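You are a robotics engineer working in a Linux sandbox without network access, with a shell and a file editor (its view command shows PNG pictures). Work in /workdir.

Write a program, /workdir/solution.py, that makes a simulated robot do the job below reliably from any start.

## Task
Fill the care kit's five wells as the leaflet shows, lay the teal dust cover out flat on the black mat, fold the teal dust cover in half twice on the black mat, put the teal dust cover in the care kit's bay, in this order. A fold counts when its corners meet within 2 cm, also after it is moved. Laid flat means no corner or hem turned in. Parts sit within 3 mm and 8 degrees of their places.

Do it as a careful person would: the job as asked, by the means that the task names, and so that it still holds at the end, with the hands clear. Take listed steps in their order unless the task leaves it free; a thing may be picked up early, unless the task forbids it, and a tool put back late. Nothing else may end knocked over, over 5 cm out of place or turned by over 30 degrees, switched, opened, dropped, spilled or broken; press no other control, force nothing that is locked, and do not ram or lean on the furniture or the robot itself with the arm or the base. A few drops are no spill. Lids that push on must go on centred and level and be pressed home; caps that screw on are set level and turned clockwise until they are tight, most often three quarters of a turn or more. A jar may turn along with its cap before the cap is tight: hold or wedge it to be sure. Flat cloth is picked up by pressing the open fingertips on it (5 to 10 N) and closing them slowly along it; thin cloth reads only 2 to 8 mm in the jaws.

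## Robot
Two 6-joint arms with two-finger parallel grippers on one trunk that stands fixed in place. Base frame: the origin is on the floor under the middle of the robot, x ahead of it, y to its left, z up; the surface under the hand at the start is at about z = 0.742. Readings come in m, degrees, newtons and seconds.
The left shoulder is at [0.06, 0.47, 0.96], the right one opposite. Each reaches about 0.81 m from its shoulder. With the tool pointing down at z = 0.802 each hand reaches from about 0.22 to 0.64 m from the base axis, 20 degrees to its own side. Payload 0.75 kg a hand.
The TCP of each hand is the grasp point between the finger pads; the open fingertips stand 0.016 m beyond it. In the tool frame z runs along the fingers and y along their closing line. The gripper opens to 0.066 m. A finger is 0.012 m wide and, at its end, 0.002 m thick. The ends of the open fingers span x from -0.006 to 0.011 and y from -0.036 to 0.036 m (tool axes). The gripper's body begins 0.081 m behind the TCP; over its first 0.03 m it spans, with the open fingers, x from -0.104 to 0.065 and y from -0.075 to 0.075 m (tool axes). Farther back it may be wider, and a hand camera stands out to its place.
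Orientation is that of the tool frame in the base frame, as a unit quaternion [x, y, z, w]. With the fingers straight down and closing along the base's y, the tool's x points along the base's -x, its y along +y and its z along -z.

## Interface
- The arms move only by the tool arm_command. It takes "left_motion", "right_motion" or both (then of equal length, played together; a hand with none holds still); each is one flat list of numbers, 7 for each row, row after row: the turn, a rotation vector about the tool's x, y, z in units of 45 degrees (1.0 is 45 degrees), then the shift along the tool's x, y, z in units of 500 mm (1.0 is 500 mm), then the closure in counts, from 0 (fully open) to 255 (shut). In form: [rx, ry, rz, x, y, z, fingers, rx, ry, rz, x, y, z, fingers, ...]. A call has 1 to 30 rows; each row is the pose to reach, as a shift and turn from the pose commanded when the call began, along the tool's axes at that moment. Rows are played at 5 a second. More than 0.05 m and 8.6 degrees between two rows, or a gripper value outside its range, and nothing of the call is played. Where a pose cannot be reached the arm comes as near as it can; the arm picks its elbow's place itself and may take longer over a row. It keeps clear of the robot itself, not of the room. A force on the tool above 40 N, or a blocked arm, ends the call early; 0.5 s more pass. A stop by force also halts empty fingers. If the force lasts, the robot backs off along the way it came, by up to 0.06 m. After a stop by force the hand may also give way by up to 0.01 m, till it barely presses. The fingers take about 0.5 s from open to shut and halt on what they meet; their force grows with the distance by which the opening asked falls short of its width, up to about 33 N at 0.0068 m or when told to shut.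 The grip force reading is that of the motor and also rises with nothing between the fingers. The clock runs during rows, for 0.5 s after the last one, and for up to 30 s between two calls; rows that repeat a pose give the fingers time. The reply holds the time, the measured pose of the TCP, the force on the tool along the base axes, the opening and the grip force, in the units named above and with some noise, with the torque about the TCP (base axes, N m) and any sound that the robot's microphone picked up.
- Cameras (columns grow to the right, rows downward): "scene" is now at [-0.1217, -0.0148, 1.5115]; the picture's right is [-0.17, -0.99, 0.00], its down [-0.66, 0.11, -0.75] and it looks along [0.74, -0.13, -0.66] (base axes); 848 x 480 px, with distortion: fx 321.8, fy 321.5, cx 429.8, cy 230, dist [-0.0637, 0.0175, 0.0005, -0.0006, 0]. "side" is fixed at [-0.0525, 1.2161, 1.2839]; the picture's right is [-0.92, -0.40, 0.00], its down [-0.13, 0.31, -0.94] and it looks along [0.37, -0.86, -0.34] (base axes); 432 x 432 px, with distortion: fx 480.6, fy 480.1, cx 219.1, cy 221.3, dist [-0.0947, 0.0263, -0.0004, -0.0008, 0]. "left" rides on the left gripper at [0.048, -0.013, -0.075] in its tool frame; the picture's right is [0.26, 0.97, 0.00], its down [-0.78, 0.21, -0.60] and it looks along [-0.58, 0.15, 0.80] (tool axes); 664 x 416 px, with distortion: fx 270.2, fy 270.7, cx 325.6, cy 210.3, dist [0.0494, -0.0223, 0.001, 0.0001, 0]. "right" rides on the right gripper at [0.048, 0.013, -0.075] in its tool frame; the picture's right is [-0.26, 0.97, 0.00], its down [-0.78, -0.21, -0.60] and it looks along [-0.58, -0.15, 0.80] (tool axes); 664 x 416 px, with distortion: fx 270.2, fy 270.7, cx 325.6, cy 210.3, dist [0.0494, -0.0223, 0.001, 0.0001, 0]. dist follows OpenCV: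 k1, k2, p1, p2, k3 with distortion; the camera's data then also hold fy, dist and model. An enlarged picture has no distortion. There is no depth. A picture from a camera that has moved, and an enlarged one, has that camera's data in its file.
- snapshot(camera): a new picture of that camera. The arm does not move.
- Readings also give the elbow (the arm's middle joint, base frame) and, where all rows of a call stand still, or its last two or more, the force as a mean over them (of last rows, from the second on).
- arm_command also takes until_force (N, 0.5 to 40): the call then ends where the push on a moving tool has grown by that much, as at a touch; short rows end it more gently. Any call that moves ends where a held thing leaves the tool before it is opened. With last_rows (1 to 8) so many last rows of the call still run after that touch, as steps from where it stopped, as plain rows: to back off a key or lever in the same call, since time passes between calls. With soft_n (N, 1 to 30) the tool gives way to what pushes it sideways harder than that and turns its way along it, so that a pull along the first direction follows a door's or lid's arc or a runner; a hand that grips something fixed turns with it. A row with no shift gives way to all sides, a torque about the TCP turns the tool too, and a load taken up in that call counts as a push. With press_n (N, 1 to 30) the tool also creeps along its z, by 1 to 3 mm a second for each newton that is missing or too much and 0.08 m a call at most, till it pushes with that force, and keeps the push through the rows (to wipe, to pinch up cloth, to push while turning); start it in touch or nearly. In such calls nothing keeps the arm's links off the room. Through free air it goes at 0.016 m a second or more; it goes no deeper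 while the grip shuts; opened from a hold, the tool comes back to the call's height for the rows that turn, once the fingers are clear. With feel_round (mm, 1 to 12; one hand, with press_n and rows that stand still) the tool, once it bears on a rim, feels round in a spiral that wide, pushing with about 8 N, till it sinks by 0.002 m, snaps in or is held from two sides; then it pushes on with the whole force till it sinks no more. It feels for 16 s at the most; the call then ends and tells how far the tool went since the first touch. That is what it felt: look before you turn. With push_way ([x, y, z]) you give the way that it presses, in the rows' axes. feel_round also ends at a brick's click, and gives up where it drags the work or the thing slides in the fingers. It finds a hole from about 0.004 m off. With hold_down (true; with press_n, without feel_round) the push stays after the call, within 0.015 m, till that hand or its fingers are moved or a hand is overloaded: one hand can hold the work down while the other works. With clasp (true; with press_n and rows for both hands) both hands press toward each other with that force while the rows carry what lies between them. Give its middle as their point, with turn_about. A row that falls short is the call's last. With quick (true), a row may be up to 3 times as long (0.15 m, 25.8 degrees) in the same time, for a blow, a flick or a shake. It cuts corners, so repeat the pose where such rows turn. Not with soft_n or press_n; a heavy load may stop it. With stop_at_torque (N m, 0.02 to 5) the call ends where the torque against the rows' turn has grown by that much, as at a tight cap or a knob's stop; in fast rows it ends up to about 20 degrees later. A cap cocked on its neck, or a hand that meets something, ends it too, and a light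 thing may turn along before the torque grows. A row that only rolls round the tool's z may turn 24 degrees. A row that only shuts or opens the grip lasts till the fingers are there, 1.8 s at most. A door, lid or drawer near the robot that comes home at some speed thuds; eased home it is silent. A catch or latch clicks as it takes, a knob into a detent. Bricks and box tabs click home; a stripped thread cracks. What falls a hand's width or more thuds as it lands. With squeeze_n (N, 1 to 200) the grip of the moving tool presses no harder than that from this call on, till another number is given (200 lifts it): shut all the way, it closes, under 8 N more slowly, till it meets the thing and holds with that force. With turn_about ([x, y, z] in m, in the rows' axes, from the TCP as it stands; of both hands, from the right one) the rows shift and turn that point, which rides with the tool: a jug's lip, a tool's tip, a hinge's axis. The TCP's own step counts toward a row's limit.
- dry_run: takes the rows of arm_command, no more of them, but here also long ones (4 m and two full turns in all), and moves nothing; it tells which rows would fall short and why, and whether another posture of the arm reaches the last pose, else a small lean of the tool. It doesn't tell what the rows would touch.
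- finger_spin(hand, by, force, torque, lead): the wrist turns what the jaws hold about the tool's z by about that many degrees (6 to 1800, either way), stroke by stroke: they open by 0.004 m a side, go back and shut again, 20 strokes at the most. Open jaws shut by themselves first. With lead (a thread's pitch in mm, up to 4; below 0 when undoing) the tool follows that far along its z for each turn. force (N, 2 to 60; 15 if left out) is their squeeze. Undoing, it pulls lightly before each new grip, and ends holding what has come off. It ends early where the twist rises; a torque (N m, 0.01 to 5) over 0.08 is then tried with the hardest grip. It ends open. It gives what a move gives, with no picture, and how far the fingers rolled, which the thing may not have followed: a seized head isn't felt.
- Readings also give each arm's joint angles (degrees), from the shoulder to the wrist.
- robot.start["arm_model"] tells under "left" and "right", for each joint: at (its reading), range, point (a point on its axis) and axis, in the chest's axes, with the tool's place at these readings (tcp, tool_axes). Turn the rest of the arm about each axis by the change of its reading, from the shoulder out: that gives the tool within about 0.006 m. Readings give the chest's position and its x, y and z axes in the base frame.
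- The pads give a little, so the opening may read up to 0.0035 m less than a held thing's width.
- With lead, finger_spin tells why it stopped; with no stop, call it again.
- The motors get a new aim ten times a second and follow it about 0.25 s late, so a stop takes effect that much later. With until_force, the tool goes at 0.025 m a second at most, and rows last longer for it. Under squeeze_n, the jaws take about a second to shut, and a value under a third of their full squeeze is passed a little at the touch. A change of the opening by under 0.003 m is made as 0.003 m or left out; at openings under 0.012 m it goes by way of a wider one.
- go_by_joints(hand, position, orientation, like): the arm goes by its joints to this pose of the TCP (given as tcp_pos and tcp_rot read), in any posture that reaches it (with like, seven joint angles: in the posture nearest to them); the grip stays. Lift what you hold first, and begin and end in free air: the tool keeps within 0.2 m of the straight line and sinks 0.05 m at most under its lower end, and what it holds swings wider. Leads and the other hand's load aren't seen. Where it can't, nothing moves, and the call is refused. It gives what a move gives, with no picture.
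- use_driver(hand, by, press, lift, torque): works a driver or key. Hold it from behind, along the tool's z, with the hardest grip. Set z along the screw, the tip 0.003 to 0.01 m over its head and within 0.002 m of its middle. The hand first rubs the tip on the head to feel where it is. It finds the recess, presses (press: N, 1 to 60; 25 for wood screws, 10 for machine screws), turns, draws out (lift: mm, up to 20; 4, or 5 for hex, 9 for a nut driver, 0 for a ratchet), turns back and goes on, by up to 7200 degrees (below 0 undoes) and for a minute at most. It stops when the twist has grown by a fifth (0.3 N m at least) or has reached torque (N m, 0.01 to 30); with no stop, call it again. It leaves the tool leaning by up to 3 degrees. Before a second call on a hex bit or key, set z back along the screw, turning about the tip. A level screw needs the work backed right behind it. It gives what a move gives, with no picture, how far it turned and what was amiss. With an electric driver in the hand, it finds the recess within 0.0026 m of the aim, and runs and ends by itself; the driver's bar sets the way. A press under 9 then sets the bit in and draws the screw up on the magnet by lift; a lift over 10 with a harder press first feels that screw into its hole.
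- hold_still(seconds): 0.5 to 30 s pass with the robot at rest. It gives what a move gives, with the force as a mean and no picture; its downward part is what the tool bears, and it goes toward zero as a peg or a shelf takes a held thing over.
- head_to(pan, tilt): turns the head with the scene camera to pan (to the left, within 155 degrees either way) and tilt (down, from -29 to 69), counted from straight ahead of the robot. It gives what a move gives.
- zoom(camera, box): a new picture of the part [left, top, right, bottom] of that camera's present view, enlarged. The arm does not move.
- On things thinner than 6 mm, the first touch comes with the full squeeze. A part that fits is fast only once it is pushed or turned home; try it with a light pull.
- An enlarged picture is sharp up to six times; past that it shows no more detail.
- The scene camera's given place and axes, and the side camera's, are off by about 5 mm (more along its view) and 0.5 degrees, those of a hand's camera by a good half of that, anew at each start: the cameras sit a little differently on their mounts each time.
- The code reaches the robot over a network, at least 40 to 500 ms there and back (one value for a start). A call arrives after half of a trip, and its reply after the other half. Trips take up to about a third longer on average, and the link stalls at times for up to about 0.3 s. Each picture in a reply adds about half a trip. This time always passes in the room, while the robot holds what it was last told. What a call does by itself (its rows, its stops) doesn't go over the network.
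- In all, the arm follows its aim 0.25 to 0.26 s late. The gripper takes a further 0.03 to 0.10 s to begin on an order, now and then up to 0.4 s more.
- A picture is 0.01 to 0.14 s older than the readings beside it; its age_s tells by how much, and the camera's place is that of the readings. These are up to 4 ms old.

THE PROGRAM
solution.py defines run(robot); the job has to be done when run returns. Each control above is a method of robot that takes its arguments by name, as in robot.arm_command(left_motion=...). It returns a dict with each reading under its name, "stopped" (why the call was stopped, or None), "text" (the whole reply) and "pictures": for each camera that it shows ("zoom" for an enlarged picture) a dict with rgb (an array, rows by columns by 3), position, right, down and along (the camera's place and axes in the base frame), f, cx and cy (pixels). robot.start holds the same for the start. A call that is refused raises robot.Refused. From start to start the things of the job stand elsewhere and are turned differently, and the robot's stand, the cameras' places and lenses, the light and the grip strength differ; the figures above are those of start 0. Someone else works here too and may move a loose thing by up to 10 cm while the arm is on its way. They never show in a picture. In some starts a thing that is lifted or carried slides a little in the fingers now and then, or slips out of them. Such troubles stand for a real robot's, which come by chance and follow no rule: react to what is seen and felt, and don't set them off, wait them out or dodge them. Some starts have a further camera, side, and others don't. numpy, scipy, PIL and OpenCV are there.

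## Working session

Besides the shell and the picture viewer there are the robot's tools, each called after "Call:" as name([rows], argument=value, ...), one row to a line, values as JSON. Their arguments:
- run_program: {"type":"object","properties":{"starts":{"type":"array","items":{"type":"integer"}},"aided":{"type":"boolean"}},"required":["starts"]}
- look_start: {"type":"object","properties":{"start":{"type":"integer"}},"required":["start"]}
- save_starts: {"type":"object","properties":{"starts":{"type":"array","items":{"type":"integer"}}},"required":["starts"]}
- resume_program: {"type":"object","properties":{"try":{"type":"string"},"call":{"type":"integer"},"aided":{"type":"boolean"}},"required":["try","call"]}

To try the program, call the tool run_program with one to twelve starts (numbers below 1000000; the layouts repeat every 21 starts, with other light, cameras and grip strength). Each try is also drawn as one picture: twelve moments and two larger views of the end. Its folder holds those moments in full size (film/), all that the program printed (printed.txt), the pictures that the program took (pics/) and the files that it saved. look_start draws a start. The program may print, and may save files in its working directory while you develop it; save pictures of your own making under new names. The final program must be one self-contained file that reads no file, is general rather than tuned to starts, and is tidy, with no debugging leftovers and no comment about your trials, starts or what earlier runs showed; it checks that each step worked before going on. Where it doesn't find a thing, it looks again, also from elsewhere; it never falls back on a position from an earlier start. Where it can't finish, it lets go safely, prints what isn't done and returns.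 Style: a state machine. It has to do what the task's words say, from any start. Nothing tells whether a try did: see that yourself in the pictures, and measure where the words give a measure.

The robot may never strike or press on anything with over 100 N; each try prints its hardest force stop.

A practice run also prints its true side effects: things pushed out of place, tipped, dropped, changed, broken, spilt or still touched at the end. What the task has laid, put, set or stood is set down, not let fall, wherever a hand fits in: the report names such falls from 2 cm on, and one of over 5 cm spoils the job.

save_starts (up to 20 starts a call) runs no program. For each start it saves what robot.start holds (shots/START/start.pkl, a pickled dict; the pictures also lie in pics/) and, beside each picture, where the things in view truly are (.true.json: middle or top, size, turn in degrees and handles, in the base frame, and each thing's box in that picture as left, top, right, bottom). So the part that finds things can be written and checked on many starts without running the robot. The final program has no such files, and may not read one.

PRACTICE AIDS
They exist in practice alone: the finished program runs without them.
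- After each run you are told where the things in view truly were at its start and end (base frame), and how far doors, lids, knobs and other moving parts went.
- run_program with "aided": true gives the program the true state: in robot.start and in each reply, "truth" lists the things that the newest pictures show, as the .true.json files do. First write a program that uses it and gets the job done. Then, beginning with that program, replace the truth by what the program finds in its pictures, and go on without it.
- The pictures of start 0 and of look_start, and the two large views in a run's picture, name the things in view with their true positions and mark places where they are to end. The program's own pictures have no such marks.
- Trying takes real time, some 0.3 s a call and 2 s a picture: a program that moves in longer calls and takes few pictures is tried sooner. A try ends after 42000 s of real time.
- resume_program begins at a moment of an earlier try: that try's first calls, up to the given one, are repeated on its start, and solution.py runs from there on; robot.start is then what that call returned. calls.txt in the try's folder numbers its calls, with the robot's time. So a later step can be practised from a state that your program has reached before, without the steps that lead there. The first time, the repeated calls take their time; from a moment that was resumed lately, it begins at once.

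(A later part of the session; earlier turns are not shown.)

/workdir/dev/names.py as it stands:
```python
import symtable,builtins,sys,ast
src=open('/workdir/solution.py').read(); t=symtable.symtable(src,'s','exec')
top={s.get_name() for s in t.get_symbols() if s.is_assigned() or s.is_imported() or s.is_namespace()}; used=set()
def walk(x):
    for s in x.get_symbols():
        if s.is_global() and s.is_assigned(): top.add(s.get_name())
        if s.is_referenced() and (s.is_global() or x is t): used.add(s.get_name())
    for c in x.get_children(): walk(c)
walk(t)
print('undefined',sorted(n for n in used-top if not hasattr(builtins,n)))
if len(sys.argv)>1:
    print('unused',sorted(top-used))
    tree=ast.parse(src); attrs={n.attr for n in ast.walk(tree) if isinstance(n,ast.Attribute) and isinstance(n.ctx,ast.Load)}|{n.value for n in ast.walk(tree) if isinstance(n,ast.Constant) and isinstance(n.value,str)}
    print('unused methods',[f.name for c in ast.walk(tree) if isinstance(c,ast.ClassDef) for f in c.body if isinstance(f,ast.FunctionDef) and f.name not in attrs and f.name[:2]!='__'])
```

View /workdir/pics/a.png

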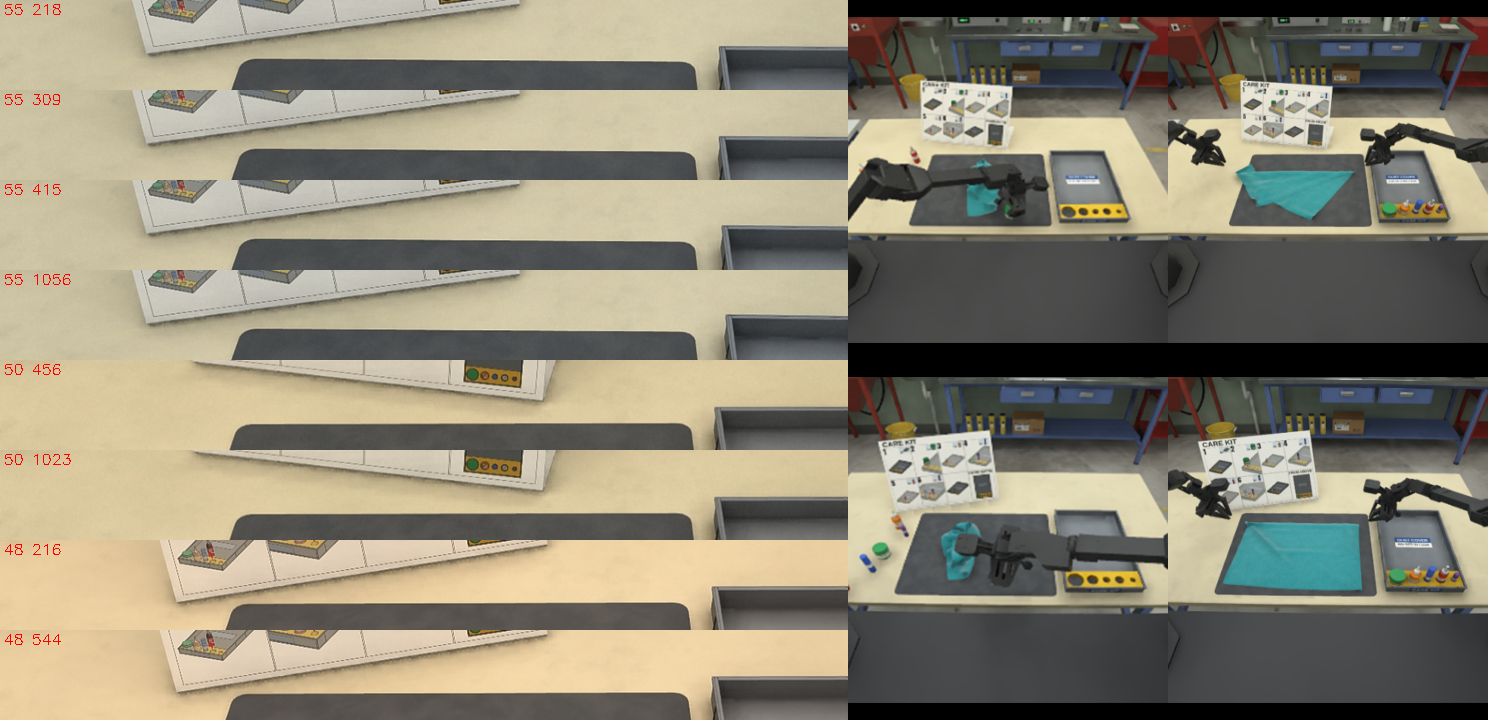

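```bash
cd /workdir/dev; for f in ../runs/140_*/out.txt ../runs/13[789]_*/out.txt; do awk -v n=$(basename $(dirname $f)) '/STATE fold_twice/{s=""; on=1} on&&/^F bared/{sub(/.*bare d?/,""); s=s" "$0} on&&/ lead /{s=s" "$2} on&&/stopped/{s=s" STOP"} /^F ridge2/{print n,s,"->",$(NF-1),$NF; on=0}' $f; done | sed 's/F bared//' | awk '{split($1,a,"start"); m=a[2]%21; c=(m==0||m==1||m==6||m==8||m==9||m==13||m==15||m==17||m==19)?"+":"-"; print c,$0}' | sort -s -k1,1 | cut -c1-100; python3 cv.py 140 4 450 fold_twice.-1 50 51 55 42
```

```text
+ 140_start42   [12, 10] 2.0 -> [2.0, 4.4]
+ 140_start42   [9, 8] 1.3 2.1 STOP -> [2.0, 4.0]
+ 140_start42   [8, 6] 0.0 4.3 2.5 -> [2.4, 2.4]
+ 140_start43   [7, 7] -3.1 4.4 4.4 3.1 STOP -> [2.0, 3.6]
+ 140_start43   [8, 7] -0.1 3.6 -> [1.8, 3.6]
+ 140_start48   [14, 18] 4.1 3.4 STOP STOP -> [2.0, 2.5]
+ 140_start48   [9, 9] 0.8 3.0 STOP STOP -> [3.1, 3.6]
+ 140_start50   [8, 7] 0.5 1.9 STOP STOP -> [2.0, 2.2]
+ 140_start51   [8, 7] 1.9 -> [2.2, 3.4]
+ 140_start51   [8, 7] 3.6 STOP -> [2.2, 3.4]
+ 140_start51   [14, 14] 1.8 STOP STOP -> [2.0, 2.2]
+ 140_start51   [10, 11] 3.0 STOP STOP STOP -> [2.2, 3.6]
+ 140_start51   [9, 8] 1.6 -> [2.2, 3.1]
+ 140_start55   [6, 6] -0.1 2.9 -> [2.0, 4.1]
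+ 140_start55   [8, 7] 0.4 2.6 -> [2.0, 3.1]
+ 140_start55   [8, 8] 2.9 STOP STOP -> [2.0, 2.3]
+ 140_start55   [8, 9] 0.5 3.3 STOP STOP STOP STOP STOP STOP -> [7.9, 3.8]
+ 137_start21  [7, 7] 7.5 7.5 2.3 -> [2.2, 3.3]
+ 137_start21  [8, 7] -0.9 -0.9 -0.9 -1.1 -1.1 STOP -> [1.9, 0.0]
+ 137_start22  [6, 6] -4.5 -5.6 -3.6 -3.4 -3.4 -> [2.2, 0.0]
+ 137_start22  [11, 12] -2.2 2.4 STOP -> [2.2, 3.3]
+ 137_start27  [8, 7] 2.1 -> [2.2, 3.2]
+ 137_start27  [8, 8] -3.6 -0.4 -0.4 -0.1 -0.1 -> [1.9, 0.0]
+ 137_start34  [7, 8] 3.1 STOP STOP -> [2.3, 4.4]
+ 137_start34  [8, 8] -2.9 6.3 3.1 -> [2.2, 4.0]
+ 137_start34  [10, 8] 2.1 -> [2.1, 3.6]
+ 137_start38  [8, 7] -0.2 0.0 3.9 STOP STOP STOP STOP STOP -> [2.0, 3.6]
+ 137_start38  [10, 7] 1.1 -3.6 -1.7 0.6 0.6 STOP -> [2.0, 0.0]
+ 137_start38  [8, 7] -5.1 6.0 -1.6 0.1 0.1 -> [2.0, 0.0]
+ 138_start0  [7, 6] 2.1 -> [2.1, 2.9]
+ 138_start1  [8, 8] 1.5 -> [1.9, 2.6]
+ 138_start15  [8, 9] -2.5 5.4 2.9 STOP STOP -> [2.1, 3.1]
+ 138_start17  [5, 6] 7.0 1.4 -> [2.0, 3.1]
+ 138_start6  [7, 9] 0.5 0.4 3.0 STOP STOP -> [1.9, 2.1]
+ 138_start8  [8, 10] 2.5 -> [1.9, 3.4]
+ 138_start9  [6, 7] 0.9 2.6 STOP -> [2.9, 2.2]
+ 139_start0  [8, 9] 0.3 3.4 STOP -> [2.7, 3.6]
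+ 139_start13  [8, 7] 3.0 -> [5.7, 6.5]
+ 139_start17  [8, 10] 4.5 3.9 STOP -> [2.2, 2.8]
+ 139_start8  [8, 8] -0.2 1.5 -> [1.9, 3.4]
+ 139_start9  [9, 9] 0.3 3.4 STOP -> [1.8, 4.0]
- 140_start44   [10, 11] 9.4 -1.2 -1.6 1.8 STOP STOP -> [3.0, 2.0]
- 140_start45   [7, 7] -0.7 4.5 1.3 4.9 -0.2 STOP -> [3.6, 4.2]
- 140_start46   [9, 9] -0.5 3.1 -> [3.7, 2.0]
- 140_start47   [7, 7] -2.6 3.6 STOP -> [3.2, 2.4]
- 140_start49   [7, 8] 0.8 3.9 STOP -> [4.4, 1.9]
- 140_start52   [9, 9] -2.2 2.6 -> [3.6, 2.1]
- 137_start23  [8, 9] 1.8 -> [3.8, 3.8]
- 137_start23  [8, 8] 3.6 -> [1.9, 3.8]
- 137_start25  [8, 9] 1.6 -> [1.9, 3.4]
- 137_start25  [7, 8] 0.8 2.8 -> [3.2, 3.4]
- 137_start32  [8, 8] 1.8 -> [2.1, 4.0]
- 137_start32  [9, 10] -1.1 3.0 -> [1.9, 3.4]
- 138_start12  [8, 9] 1.0 2.1 -> [2.0, 3.9]
- 138_start16  [10, 9] 2.8 STOP -> [1.9, 3.2]
- 138_start18  [10, 9] 0.8 2.8 -> [2.1, 3.2]
- 138_start3  [9, 7] 2.5 -> [2.3, 4.4]
- 139_start10  [7, 8] -0.4 4.9 0.4 4.3 3.5 STOP STOP -> [2.0, 2.4]
- 139_start16  [8, 8] 1.9 STOP -> [2.2, 3.0]
- 139_start3  [12, 16] 5.1 0.5 5.3 0.9 3.3 STOP -> [1.8, 2.1]
- 139_start4  [9, 10] 0.9 1.1 4.4 3.8 -> [2.7, 3.2]
16
```

View /workdir/pics/a.png

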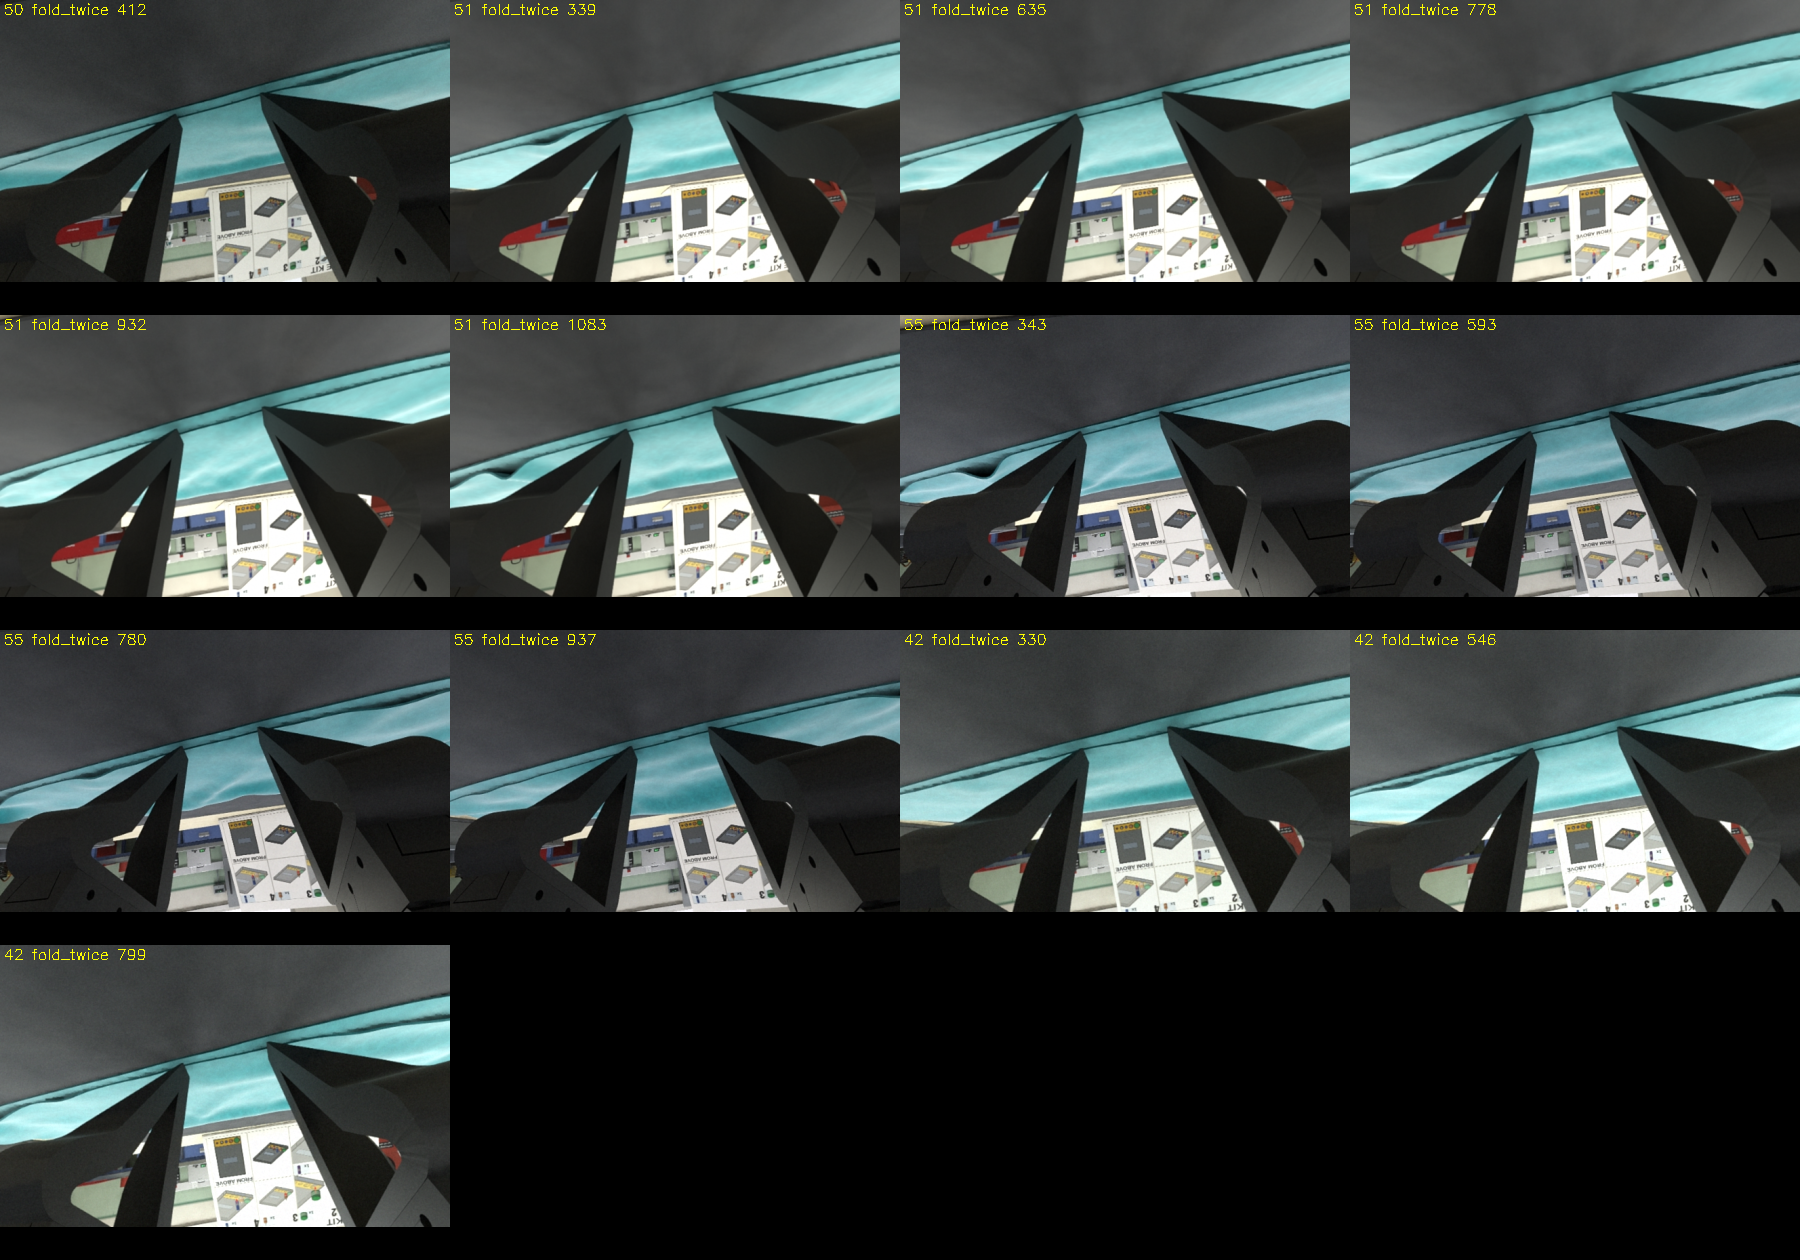

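```bash
cd /workdir/dev && cat p8c_fold.py
```

```text
    # ------------------------------------------------------------ folding and stowing

    def see_folded(self, size, tag):
        """The cloth's outline, which has to be about a rectangle of this size."""
        self.park()
        cloth = self.see_cloth(tag)
        sides = cloth.rectangle()[2]
        if abs(sides - size).max() > 0.07 or not 0.75 < cloth.area / size.prod() < 1.45:
            raise Trouble("the dust cover has come out of its fold")
        return cloth

    def take_best(self, options):
        """Pinches in the best of these ways that keeps the hands apart; returns the pinches, or None after a miss."""
        choices = sorted(itertools.product(*options.values()), key=lambda plans: sum(plan.cost for plan in plans))
        for plans in choices:
            if len(plans) == 1 or between_hands(plans[0].pose(), plans[1].pose(), plans[0].opening) > 0.02:
                pinches = dict(zip(options, plans))
                return pinches if self.take(pinches, 3) else None
        raise Trouble("the hands cannot pinch the dust cover where it lies")

    def drape(self, pinches, goal, facing, hang):
        """Lifts the ridge between two pinches till both halves hang, and draws them over the table's edge onto the mat.

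        The ridge ends at the goal, facing this way.
        """
        rig, toward = self.rig, way(facing)
        start = (rig["left"].tip + rig["right"].tip)[:2] / 2
        turn = wrap(facing + 90 - heading(pinches["left"].point - pinches["right"].point))
        first, edge = turn - facing, goal - toward * (goal[0] - BEFORE_TABLE) / toward[0]
        carry(rig, held_path(rig, pinches, [(start, 0.1, 0)]), 0.1)
        hook("ridge", self, "half", pinches)
        carry(rig, held_path(rig, pinches, [(start + share * (edge - start), hang + 0.05, share * first)
                                            for share in np.linspace(0, 1, 9)]), 0.11)
        rig.wait(0.6)
        hook("pairs", self, "hanging")
        carry(rig, held_path(rig, pinches, [(edge + share * (goal - edge), rise * hang, np.interp(share, [0.2, 0.7], [first, turn]))
                                            for share, rise in DRAPE]), 0.09)
        hook("pairs", self, "laid")

    def leave_fold(self, aways, opening):
        """Lets go of the fold, and moves the hands apart."""
        rig = self.rig
        apart = unit(rig["left"].tip - rig["right"].tip)[:2]
        let_go(rig, dict.fromkeys(HANDS, aways), opening)
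        rig.move({name: [leaned(rig[name], rig[name].tip + at(0.03 * SIDE[name] * apart, 0.02), rig[name].pose[1])] for name in HANDS})

    def fold_once(self):
        """Both hands pinch up the line midway between the long hems, and lay the halves down with their hems toward the robot."""
        rig, cloth = self.rig, self.cloth
        self.ironed = 0
        side, box, corners, options = SIDE[self.far], cloth.box(), cloth.corners(), {}
        across, along = unit(box[1] - box[0]), unit(box[0] - box[3])
        for name, ends in zip(HANDS, (corners[:2], corners[:1:-1])):
            out = SIDE[name] * along
            hems = [cloth.edge(end - 0.06 * out, sign * across) for end, sign in zip(ends, (-1, 1))]
            middle = cloth.edge(np.mean(hems, 0) + 0.06 * out - STAGGER * across, out)
            plans = pinch_options(rig[name], middle - INSET * out, heading(across), 0.052, (1, 1), 0, self.blocks)
            options[name] = list(itertools.islice(plans, 3))
        hook("flat", self)
        pinches = self.take_best(options)
        if pinches is None:
            return "inspect"
        hook("ridge", self, "ridge", pinches)
        self.foldings += 1
        self.drape(pinches, CREASE_AT * [1, side], side * STRIP_TURN, 0.135)
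        self.tail = CREASE_AT * [1, side] - 0.15 * way(side * STRIP_TURN)
        self.leave_fold(way(side * STRIP_TURN), 0.04)
        return "bare_hem"

    def see_strip(self):
        """The middles of the strip's closed edge and of its hems, and the way from the former to the latter."""
        cloth = self.see_folded(STRIP, "strip")
        middle, along, sides = cloth.rectangle()
        along = along * np.sign(along[1])
        out, points = normal_of(along), []
        for sign in (-1, 1):
            ends = [cloth.edge(middle + 0.04 * sign * out + end * sides[1] / 2 * along, end * along) for end in (-1, 1)]
            points.append(cloth.edge(np.mean(ends, 0) + 0.03 * sign * out, sign * out))
        hook("strip", self, along, out, points)
        return *points, out

    def see_bare(self, hem, out, aside):
        """How much of the lower hem lies bare, so far to the left and to the right of its middle."""
        spots = {name: hem - SIDE[name] * aside * normal_of(out) for name in HANDS}
        camera = self.rig.enlarge(at([spot + a * normal_of(out) + b * out for spot in spots.values()
                                      for a in (-0.04, 0.04) for b in (-0.05, 0.04)], MAT_Z))
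        bare = {name: hem_band(camera, spot, out)[1] for name, spot in spots.items()}
        hook("bared", self, camera, bare)
        return bare

    def bare_hem(self):
        """Both hands slide the strip's upper layer toward the closed edge, till a narrow band of the lower one lies bare."""
        rig, (crease, hem, out) = self.rig, self.see_strip()
        bare, draws = self.see_bare(hem, out, 0.06), {}
        for name in HANDS:
            spot = crease + DRAW_INSET * out - SIDE[name] * DRAW_APART * normal_of(out)
            draws[name] = next(pinch_options(rig[name], spot, heading(out) + 90, DRAW_OPENING, (2, 2), 0, self.blocks), None)
        if min(bare.values()) < BARING - 0.0015 and None not in draws.values():
            travel(rig, {name: plan.pose(0.03) for name, plan in draws.items()}, self.blocks, DRAW_OPENING)
            touch_down(rig, draws)
            for _ in range(4):
                short = {name: BARING - width + 0.001 * (not width) for name, width in bare.items() if width < BARING - 0.001}
                if short:
                    draw_back(rig, draws, {name: -(lack + 0.0005) * out for name, lack in short.items()})
                    bare = self.see_bare(hem, out, 0.06)
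            rig.move({name: [lifted(rig[name], rig[name].pose, MAT_Z + 0.06)] for name in HANDS}, 0.06)
        return "fold_twice"

    def set_on_band(self, name, plan, out):
        """Presses the fingertips down on the bare band, and sets them anew till they are just outside the upper hem."""
        rig = self.rig
        for _ in range(5):
            touch_down(rig, {name: plan}, HEM_PRESS)
            short = HEM_LEAD - finger_lead(rig.look(name), plan, out).mean()
            hook("note", "lead", round((HEM_LEAD - short) * 1e3, 1))
            if abs(short) < 0.0013:
                return
            rig.move({name: [plan.pose(0.022)]}, 0.06)
            plan.point = plan.point + np.clip(0.8 * short, -0.006, 0.006) * out
        touch_down(rig, {name: plan}, HEM_PRESS)

    def fold_twice(self):
        """One hand pinches both hems at their middle, from the bare band; the other the closed edge opposite. Then they drape it."""
        rig, far, near, (crease, hem, out) = self.rig, self.far, OTHER[self.far], self.see_strip()
        hook("ends", self, hem, out)
        bare = min(self.see_bare(hem, out, HEM_OPENING / 2).values())
        if not 0.004 < bare < 0.015:
            raise Trouble("the hems of the first fold do not lie as they should")
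        hems = Pinch(hem - (bare + HEM_INSET) * out, heading(-out), HEM_TILT, HEM_OPENING, (1, 1))
        pinches = {near: hems, far: Pinch(crease + CREASE_INSET * out, heading(-out), 0, HEM_OPENING, (2, 2))}
        travel(rig, {near: hems.pose(0.025)}, self.blocks, HEM_OPENING)
        hems.point = hem_band(rig.look(near), hem, out)[0] - (bare + HEM_INSET) * out
        self.set_on_band(near, hems, out)
        travel(rig, {far: pinches[far].pose(0.035)}, self.blocks, HEM_OPENING)
        touch_down(rig, {far: pinches[far]}, HEM_PRESS)
        gather(rig, pinches, HEM_PRESS)
        hook("undrawn", self)
        lift_pinch(rig, pinches)
        hook("ridge", self, "ridge2", pinches)
        if rig[near].opening < FOUR_LAYERS or not holds(rig[far]):
            raise Trouble("a pinch has missed a layer")
        toward = way(self.spine_way())
        self.drape(pinches, PACKET_FROM + [abs(toward) @ [PACKET[1], PACKET[0] / 2], 0.04 * toward[1]], self.spine_way(), 0.19)
        self.tail = rig[near].tip[:2] - 0.19 * toward
        return "take_spine"

    def spine_way(self):
        """The way that the packet's spine is to face: toward the case, as far as the mat leaves room behind it."""
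        return np.interp(self.mat.centre[1], [-0.18, -0.08, 0.07], [-5, -15, -37])

    def plan_handover(self):
        """The left hand's pose, leaning out of the way, and the right hand's pinch beside it at the middle of the spine."""
        left, right = self.rig["left"], self.rig["right"]
        along = unit(left.tip - right.tip)[:2]
        point = (left.tip + right.tip)[:2] / 2 - 0.009 * normal_of(along)
        plans = list(pinch_options(right, point, heading(along) + 90, SPINE_OPENING, (0, 4), 0.85, self.blocks))
        for lean, plan in itertools.product(range(0, 50, 5), plans):
            pose = leaned(left, left.tip + 0.01 * UP, rot(at(normal_of(along), 0.0) * math.radians(lean)) @ left.pose[1], 0.585)
            if min(between_hands(pose, plan.pose(rise), 0.01) for rise in (0.0, 0.04)) > 0.014:
                try:
                    self.rig.trace({"right": self.trail_path(plan)}, 0.2, 60, {"right": right.posture(*plan.pose())})
                    hook("note", "handover", lean, plan.azimuth, plan.tilt)
                    return pose, plan
                except Trouble:
                    continue
        raise Trouble("the right hand cannot take the packet over")

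    def grip_spine(self, plan, force=0.0):
        """Lowers the right hand's jaws astride the raised spine and shuts them; False unless they hold all its layers."""
        rig = self.rig
        rig.move({"right": [plan.pose(0.04)]}, 0.06, opening=plan.opening)
        if force:
            touch_down(rig, {"right": plan}, force)
            gather(rig, {"right": plan}, force)
        else:
            rig.move({"right": [plan.pose(0.002)]}, 0.04)
        for opening in np.linspace(plan.opening, 0.0, 3)[1:] if not force else ():
            rig.follow({"right": [rig["right"].q] + [rig["right"].nearest(*plan.pose(0.002, width), rig["right"].q)
                                                     for width in np.linspace(rig["right"].opening, opening, 5)[1:]]}, opening)
        rig.jaws(["right"], 0.0)
        hook("spine", self, "shut")
        return rig["right"].opening > FOUR_LAYERS

    def take_spine(self):
        """While the left hand keeps the spine up, the right one pinches its middle, so that it stands there; then both let go."""
        rig = self.rig
        hook("stack", self, "draped")
        pose, self.spine = self.plan_handover()
        let_go(rig, {"right": np.zeros(2)}, 0.024)
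        carry(rig, {"left": [pose]}, 0.04)
        self.hover_over_spine()
        self.grip_spine(self.spine)
        draw_out(rig, ["left"], 0.02)
        self.park(["left"])
        hook("stack", self, "handed")
        rig.jaws(["right"], 0.024, 5)
        rig.move({"right": [self.spine.pose(0.045)]}, 0.04)
        return "check_fold"

    def hover_over_spine(self):
        """Turns the right hand as its pinch on the spine needs it, well away from the left hand, and then brings it there."""
        rig, (pos, axes) = self.rig, self.spine.pose(0.04)
        aside = pos + at(0.07 * unit(pos - rig["left"].tip)[:2], 0.02), axes
        travel(rig, {"right": aside}, self.blocks, self.spine.opening, 0.83)
        rig.move({"right": [(pos, axes)]}, 0.08)

    def see_corners(self, cloth, outs, z, view=None):
        """How far apart the packet's loose corners lie, from an enlargement of them."""
        self.tail = cloth.points[np.argmax(cloth.points @ outs.sum(0))]
        camera = self.rig.enlarge(at([self.tail + [a, b] @ outs for a in (-0.09, 0.03) for b in (-0.09, 0.03)], z), 0, view)
        spread = corner_spread(camera, outs, z)
        hook("close", self, view, camera, spread)
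        return spread

    def check_fold(self):
        """Checks that the packet's corners meet; if they do not, it is to be opened and folded anew."""
        toward = way(self.spine_way())
        cloth = self.see_folded(PACKET, "packet")
        hook("stack", self, "mat")
        self.folded = self.see_corners(cloth, np.array([-toward, -SIDE[self.far] * normal_of(toward)]), PACKET_Z) < CORNERS_MEET - UNSEEN
        return "stow" if self.folded or self.foldings >= MOST_FOLDINGS else "unfold"

    def trail_path(self, plan):
        """Poses that lead the packet by this pinch on its spine low over the rim and squarely into the bay."""
        aside, start, shares, paths = SIDE[self.far] * OFF_MIDDLE[self.far], plan.shut(), np.linspace(0, 1, 25)[:, None], []
        crab = math.degrees(math.atan2(aside, PACKET[1] / 2))
        end, out = self.kit.bay + SPINE_IN_BAY + [aside, -OVERSHOOT], way(self.spine_way() + crab)
        for swerve in np.arange(-0.1, 0.25, 0.01):
            knots = start, start + 0.09 * out, end + [swerve, 0.5 * (start[1] - end[1])], end
            spots = sum(math.comb(3, k) * shares ** k * (1 - shares) ** (3 - k) * knot for k, knot in enumerate(knots))
            tail, turns = start - TRAIL * out, []
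            for spot in spots:
                tail = spot - TRAIL * unit(spot - tail)
                turns.append(wrap(heading(spot - tail) - heading(out)))
            crowding = max(0.0, 0.11 - least_gap(self.leaflet, at(spots, MAT_Z)))
            paths.append((abs(wrap(self.spine_way() + turns[-1] + 95)) + 3000 * crowding, swerve, spots, turns))
        *_, spots, turns = min(paths)
        hook("note", "swerve", *_)
        turns = np.array(turns) * wrap(-90 - self.spine_way()) / turns[-1]
        turns += TURN_LAG[self.far] * np.interp(shares[:, 0], [0, 0.15, 0.75, 1], [0, 1, 1, 0])
        heights = np.minimum(np.interp(spots[:, 1] - self.kit.bay[1], *INTO_BAY), 0.02 + 0.8 * length(spots - start))
        steps = list(zip(spots, heights, turns, shares[:, 0])) + [(end + [0, OVERSHOOT], height, turns[-1], 1) for height in (0.038, 0.016)]
        return [leaned(self.rig["right"], at(spot, MAT_Z + height),
                       rot([math.radians(BAY_LEAN) * max(0.0, 2 * share - 1), 0, 0])
                       @ attitude(plan.azimuth + turn, plan.tilt * max(0.0, 1 - 2 * share)), 0.58)
                for spot, height, turn, share in steps]

    def stow(self):
        """The right hand takes the packet by its spine and trails it into the bay, so that the corners stay stacked."""
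        rig, plan, toward = self.rig, self.spine, way(self.spine_way())
        self.see_kit()
        plan.point = plan.point - 0.002 * toward + OFF_MIDDLE[self.far] * SIDE[self.far] * normal_of(toward)
        plan.still *= SPINE_STILL[self.far] / abs(plan.still)
        travel(rig, {"right": plan.pose(0.045)}, self.blocks, plan.opening)
        for opening in (0.056, 0.06, 0.064):
            plan.opening = opening
            if self.grip_spine(plan, SPINE_PRESS):
                break
            rig.jaws(["right"], 0.024, 5)
        else:
            raise Trouble("the fingers do not get hold of the whole packet")
        hook("stack", self, "regripped")
        carry(rig, {"right": self.trail_path(plan)}, 0.08)
        hook("stack", self, "laid")
        let_go(rig, {"right": np.array([0.0, 1.0])}, 0.02)
        return "check_stowed"

    def check_stowed(self):
        """Checks that the packet lies within the bay and, from straight above them, that its corners still meet."""
        rig, outs, axes = self.rig, np.array([[0.0, 1.0], [-SIDE[self.far], 0.0]]), attitude(-90)
        self.park()
        hook("bay", self)
        hook("stack", self, "bay")
        cloth = find_cloth(self.see_kit(), RIM_Z)
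        within = cloth is not None and (abs((cloth.points - self.kit.bay) @ self.kit.axes.T) < BAY_HALF + 0.018).all()
        eye = at(self.kit.bay + [-0.02, 0.125] + 0.105 * outs[1], MAT_Z + 0.2)
        travel(rig, {"right": leaned(rig["right"], eye + axes @ (TIP - CAMERA_PLACE), axes, 0.585)}, self.blocks, 0.0)
        view = rig.look("right")
        cloth = find_cloth(view, BAY_Z)
        if cloth is None:
            raise Trouble("the dust cover is not in the bay")
        margin = np.interp(self.foldings, [1, MOST_FOLDINGS], [UNSEEN, 0.0])
        self.folded = self.see_corners(cloth, outs, BAY_Z, view) < CORNERS_MEET - margin
        hook("note", "within", within, (self.tail - self.kit.bay).round(3))
        self.stowed = within and (self.folded or self.foldings >= MOST_FOLDINGS)
        return "next_item" if self.stowed else "unfold"

    def unfold(self):
        """Pinches the top layer of the folded cloth near its loose corners, so that it falls open when lifted."""
        self.park()
        cloth, options, self.folded = self.see_cloth("unfold"), [], False
        blocks = [block for block in self.blocks if block.aside(cloth.centre) > 0]
        for corner, name, jaw_way in itertools.product(cloth.corners(), HANDS, range(0, 180, 30)):
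            spot = corner + 0.06 * unit(cloth.centre - corner)
            for plan in itertools.islice(pinch_options(self.rig[name], spot, jaw_way, 0.05, (3, 3), 0, blocks), 1):
                missed = sum(length(point - spot) < 0.03 for point in self.missed)
                options.append((0.3 * plan.cost + missed + (0 if self.tail is None else 20 * length(spot - self.tail)), name, plan))
        if not options:
            raise Trouble("no hand can pinch the dust cover where it lies")
        _, name, plan = min(options, key=lambda option: option[0])
        if not self.take({name: plan}, 2):
            raise Trouble("the fingers missed the dust cover")
        self.holder = name
        carry(self.rig, {name: [upright(self.rig[name], at(plan.point, 1.05), plan.azimuth)]}, 0.15)
        return "trail"

    # ------------------------------------------------------------ recovering and ending

    def leave_cloth(self):
        """After a fold that has gone wrong: lets go of the cloth if it lies on the table, to open it again."""
        if any(holds(arm) and arm.tip[2] > MAT_Z + 0.05 for arm in self.rig.arms.values()):
            return "recover_cloth"
        self.put_down(HANDS)
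        return "unfold"

    def recover_cloth(self):
        """After a slip: trails what one hand still holds, or else looks afresh."""
        held = [name for name in HANDS if holds(self.rig[name])]
        if not held:
            self.put_down(HANDS)
            return "inspect"
        self.holder = held[0] if len(held) == 1 else self.far
        let_go(self.rig, {OTHER[self.holder]: np.zeros(2)})
        self.park([OTHER[self.holder]])
        return "trail"

    def return_cloth(self):
        """Where the cloth cannot be trailed: sets it down on the mat."""
        if not holds(self.rig[self.holder]):
            return "recover_cloth"
        self.heap(self.rig[self.holder].tip[:2])
        return "inspect"

    def free_hands(self):
        """The last resort: lowers whatever a hand holds straight down till it is borne, lets go and withdraws."""
        rig = self.rig
        for name in HANDS:
            if holds(rig[name]):
                rig.plumb(name, MAT_Z + 0.01 - rig[name].tip[2] if self.load is None else TABLE_Z - self.load.place.foot[2])
                rig.jaws([name], min(rig[name].opening + 0.02, FULL_OPENING), 5, squeeze_n=200)
            rig.plumb(name, 0.98 - rig[name].tip[2])
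        self.load = None
        for name in HANDS:
            rig.jump(name, rig[name].posture(*self.rest_pose(name)))
        return "next_item"

    def give_up(self):
        self.free_hands()
        return "report"

    def report(self):
        """Prints what is not done."""
        undone = [f"the {item.name} is not in its well" for k, item in enumerate(ITEMS) if k not in self.packed]
        undone += ["the dust cover has not been laid out flat"] * (not self.flat)
        undone += ["the dust cover is not folded twice with its corners together"] * (not self.folded)
        undone += ["the dust cover is not in the bay"] * (not self.stowed)
        print("Not done: " + "; ".join(undone) + "." if undone else "The care kit is packed.")
        return "end"


# The state that follows when one of these fails.
FALLBACKS = {
    **dict.fromkeys(("survey", "calibrate"), "survey"),
    **dict.fromkeys(("next_item", "search", "plan_item", "grasp", "deliver", "set_down", "insert"), "recover_item"),
    **dict.fromkeys(("inspect", "take_tail", "lay_out", "smooth"), "recover_cloth"),
    "trail": "return_cloth",
    **dict.fromkeys(("pick_up", "fold_once", "bare_hem", "fold_twice", "take_spine", "check_fold", "stow", "check_stowed",
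                     "unfold"), "leave_cloth"),
    **dict.fromkeys(("recover_item", "recover_cloth", "return_cloth", "leave_cloth"), "free_hands"),
    **dict.fromkeys(("free_hands", "give_up"), "report"),
}
MOST_FAILURES = 12  # of any one state


def run(robot):
    job, state, failures = Job(robot), "survey", collections.Counter()
    while state != "end":
        try:
            state = getattr(job, state)()
        except (Trouble, robot.Refused, ValueError, IndexError) as trouble:  # the last two: a picture showed too little to fit
            print(f"{state}: {trouble}")
            failures[state] += 1
            state = FALLBACKS[state] if failures[state] < MOST_FAILURES else "give_up"
```

```bash
cd /workdir/dev && sed -n 1,110p p8a_items.py; cat final.py; cat mk.sh
```

```text
# ---------------------------------------------------------------- the job

SHORTFALLS = np.array([0.005, 0.025, 0.005, 0.012])  # allowed in the flat cloth's left, far, right and near hem
STRIP_TURN = 12.0  # the strip lies so far off the y axis that both hands reach its middle
CREASE_AT, PACKET_FROM = np.array([0.48, 0.1]), np.array([0.275, -0.025])  # where the folds are laid, within both hands' reach
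INSET, CREASE_INSET, HEM_INSET = 0.026, 0.015, 0.0045  # of the pinches, from the cloth's edge
STAGGER, BARING = -0.0035, 0.0068  # the first fold is off the middle, so that a band of the lower hem lies bare
DRAW_INSET, DRAW_APART, DRAW_OPENING = 0.055, 0.11, 0.03
HEM_TILT, HEM_PRESS, HEM_LEAD, HEM_OPENING = 34, 8.0, 0.0026, 0.046
SPINE_OPENING, SPINE_PRESS, FOUR_LAYERS = 0.046, 5.0, 0.0024
SPINE_STILL = {"left": 1.2, "right": 1.0}  # over 1 where the arm, stretched far, lags behind the closing jaws
BEFORE_TABLE = 0.2
# Laying down cloth that hangs: the share of the way, and the hands' height as a share of its length.
DRAPE = (0.0, 0.72), (0.2, 0.68), (0.4, 0.54), (0.62, 0.33), (0.8, 0.14), (0.92, 0.065), (1.0, 0.045)
# Trailing the packet into the bay: places to the left of the bay's middle, and the hand's heights there.
INTO_BAY = (-0.1, -0.04, 0.17, 0.28), (0.046, 0.07, 0.075, 0.03)
SPINE_IN_BAY, OVERSHOOT, TRAIL, BAY_LEAN = np.array([-0.01, -0.096]), 0.007, 0.18, 20
# By the hand that had the closed side: how far toward that side the packet is trailed from, and by how much the jaws
# lag behind the bend. With the closed side inside the bend, these keep the top layer from creeping.
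OFF_MIDDLE, TURN_LAG = {"left": 0.0, "right": 0.03}, {"left": 0, "right": 15}
PACKET_Z, BAY_Z, BAY_HALF = MAT_Z + 0.004, FLOOR_Z + 0.004, np.array([0.149, 0.114])
CORNERS_MEET, UNSEEN = 0.02, 0.002  # the latter: a margin for what a picture does not show
MOST_FOLDINGS, MOST_SPREADINGS, MOST_ITEM_TRIES = 14, 120, 12


class Job:
    """What is known of the table, and one method for each state of the job; each returns the next state."""

    def __init__(self, robot):
        self.rig = Rig(robot)
        self.mat = self.kit = None
        self.blocks, self.leaflet, self.heap_block = [], [], []
        self.places, self.packed, self.tries, self.barred = {}, set(), collections.Counter(), []
        self.number = self.move = self.load = None
        self.cloth = self.holder = self.direction = self.span = None
        self.missed = []
        self.trails = self.lays = self.ironed = self.spreadings = self.foldings = 0
        self.tail = self.spine = None
        self.flat = self.folded = self.stowed = False

    @property
    def far(self):
        """The hand on the mat's side of the robot; it takes the far, closed edge of the first fold."""
        return "left" if self.mat.centre[1] > 0 else "right"

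    def rest_pose(self, name):
        arm = self.rig[name]
        bearing = SIDE[name] * 30
        return at(arm.shoulder[:2] + 0.28 * way(bearing), 1.06), attitude(bearing)

    def survey(self):
        """Finds the mat, and from it how the head camera truly sits."""
        rig = self.rig
        for name in HANDS:
            rig.jump(name, rig[name].posture(*self.rest_pose(name)))
        for pan, tilt in ((0, 48), (-15, 44), (15, 44), (0, 56)):
            rig.turn_head(pan, tilt)
            mat = find_mat(rig.look("scene"))
            if mat is None:
                continue
            camera = rig.enlarge(at(mat.outline(0.04), MAT_Z))
            fitted = fit_head(camera, mat)
            if fitted is not None:
                true, self.mat = fitted
                rig.head_turn, rig.head_shift = camera.axes.T @ true.axes, (true.pos - camera.pos) @ camera.axes
                rig.head = rig.head.placed(true.axes, true.pos)
                return "calibrate"
        raise Trouble("the black mat is not in sight")

    def calibrate(self):
        """Fits each arm's model to its hand camera's pictures of the mat."""
        rig = self.rig
        for name in HANDS:
            arm, cameras = rig[name], []
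            for attempt in range(3):
                for q, _ in lookouts(arm, self.mat, 10 if attempt == 0 else 6, attempt):
                    rig.jump(name, q)
                    cameras.append(rig.look(name))
                misfit = fit_arm(arm, self.mat, cameras)
                if misfit < 0.5:
                    break
            else:
                raise Trouble(f"the {name} arm could not be calibrated")
            hook("note", name, "calibrated", misfit)
            rig.jump(name, arm.posture(*self.rest_pose(name)))
        return "next_item"

    def resting(self, names):
        """The rest poses of those of these hands that are elsewhere."""
        return {name: self.rest_pose(name) for name in names if length(self.rig[name].pose[0] - self.rest_pose(name)[0]) > 0.04}

    def park(self, names=HANDS):
        if self.resting(names):
            travel(self.rig, self.resting(names), self.blocks)

    # ------------------------------------------------------------ filling the wells

    def on_table(self, point):
        x, y = self.mat.local(point)
        return -0.24 < x < 0.42 and abs(y) < 0.7 and all(block.aside(np.asarray(point)) > 0 for block in self.leaflet)

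    def base_at(self, point):
        """The height of what would bear a thing here; None off the table."""
        if not self.on_table(point):
            return None
        if self.kit.block.aside(point) < 0:
            return FLOOR_Z if (point[:2] - self.kit.centre) @ self.kit.axes[0] > 0.035 else WELL_Z + 0.002
        return MAT_Z if (abs(self.mat.local(point)) < MAT_HALF).all() else TABLE_Z

import glob,ast,re
src=''.join(open(f).read() for f in sorted(glob.glob('p[0-8]*.py')))
L=src.split('\n'); drop=set()
for n in ast.walk(ast.parse(src)):
    if isinstance(n,ast.Expr) and isinstance(n.value,ast.Call) and getattr(n.value.func,'id','')=='hook': drop|=set(range(n.lineno-1,n.end_lineno))
s='\n'.join(l for i,l in enumerate(L) if i not in drop)
s=re.sub(r'see_cloth\(("\w+"|tag)\)','see_cloth()',s).replace('see_cloth(self, tag)','see_cloth(self)').replace('see_folded(self, size, tag)','see_folded(self, size)')
s=re.sub(r'see_folded\((\w+), "\w+"\)',r'see_folded(\1)',s)
compile(s,'solution.py','exec'); assert 'hook' not in s and not re.search(r'\btag\b',s)
open('/workdir/solution.py','w').write(s); print('final',s.count('\n'),'lines; longest',max(map(len,s.split('\n'))),'prints',s.count('print('))
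#!/bin/sh
cd /workdir/dev; cat p[0-8]*.py devkit.py "$@" > ../solution.py; python3 -m py_compile ../solution.py && echo built
python3 names.py
```

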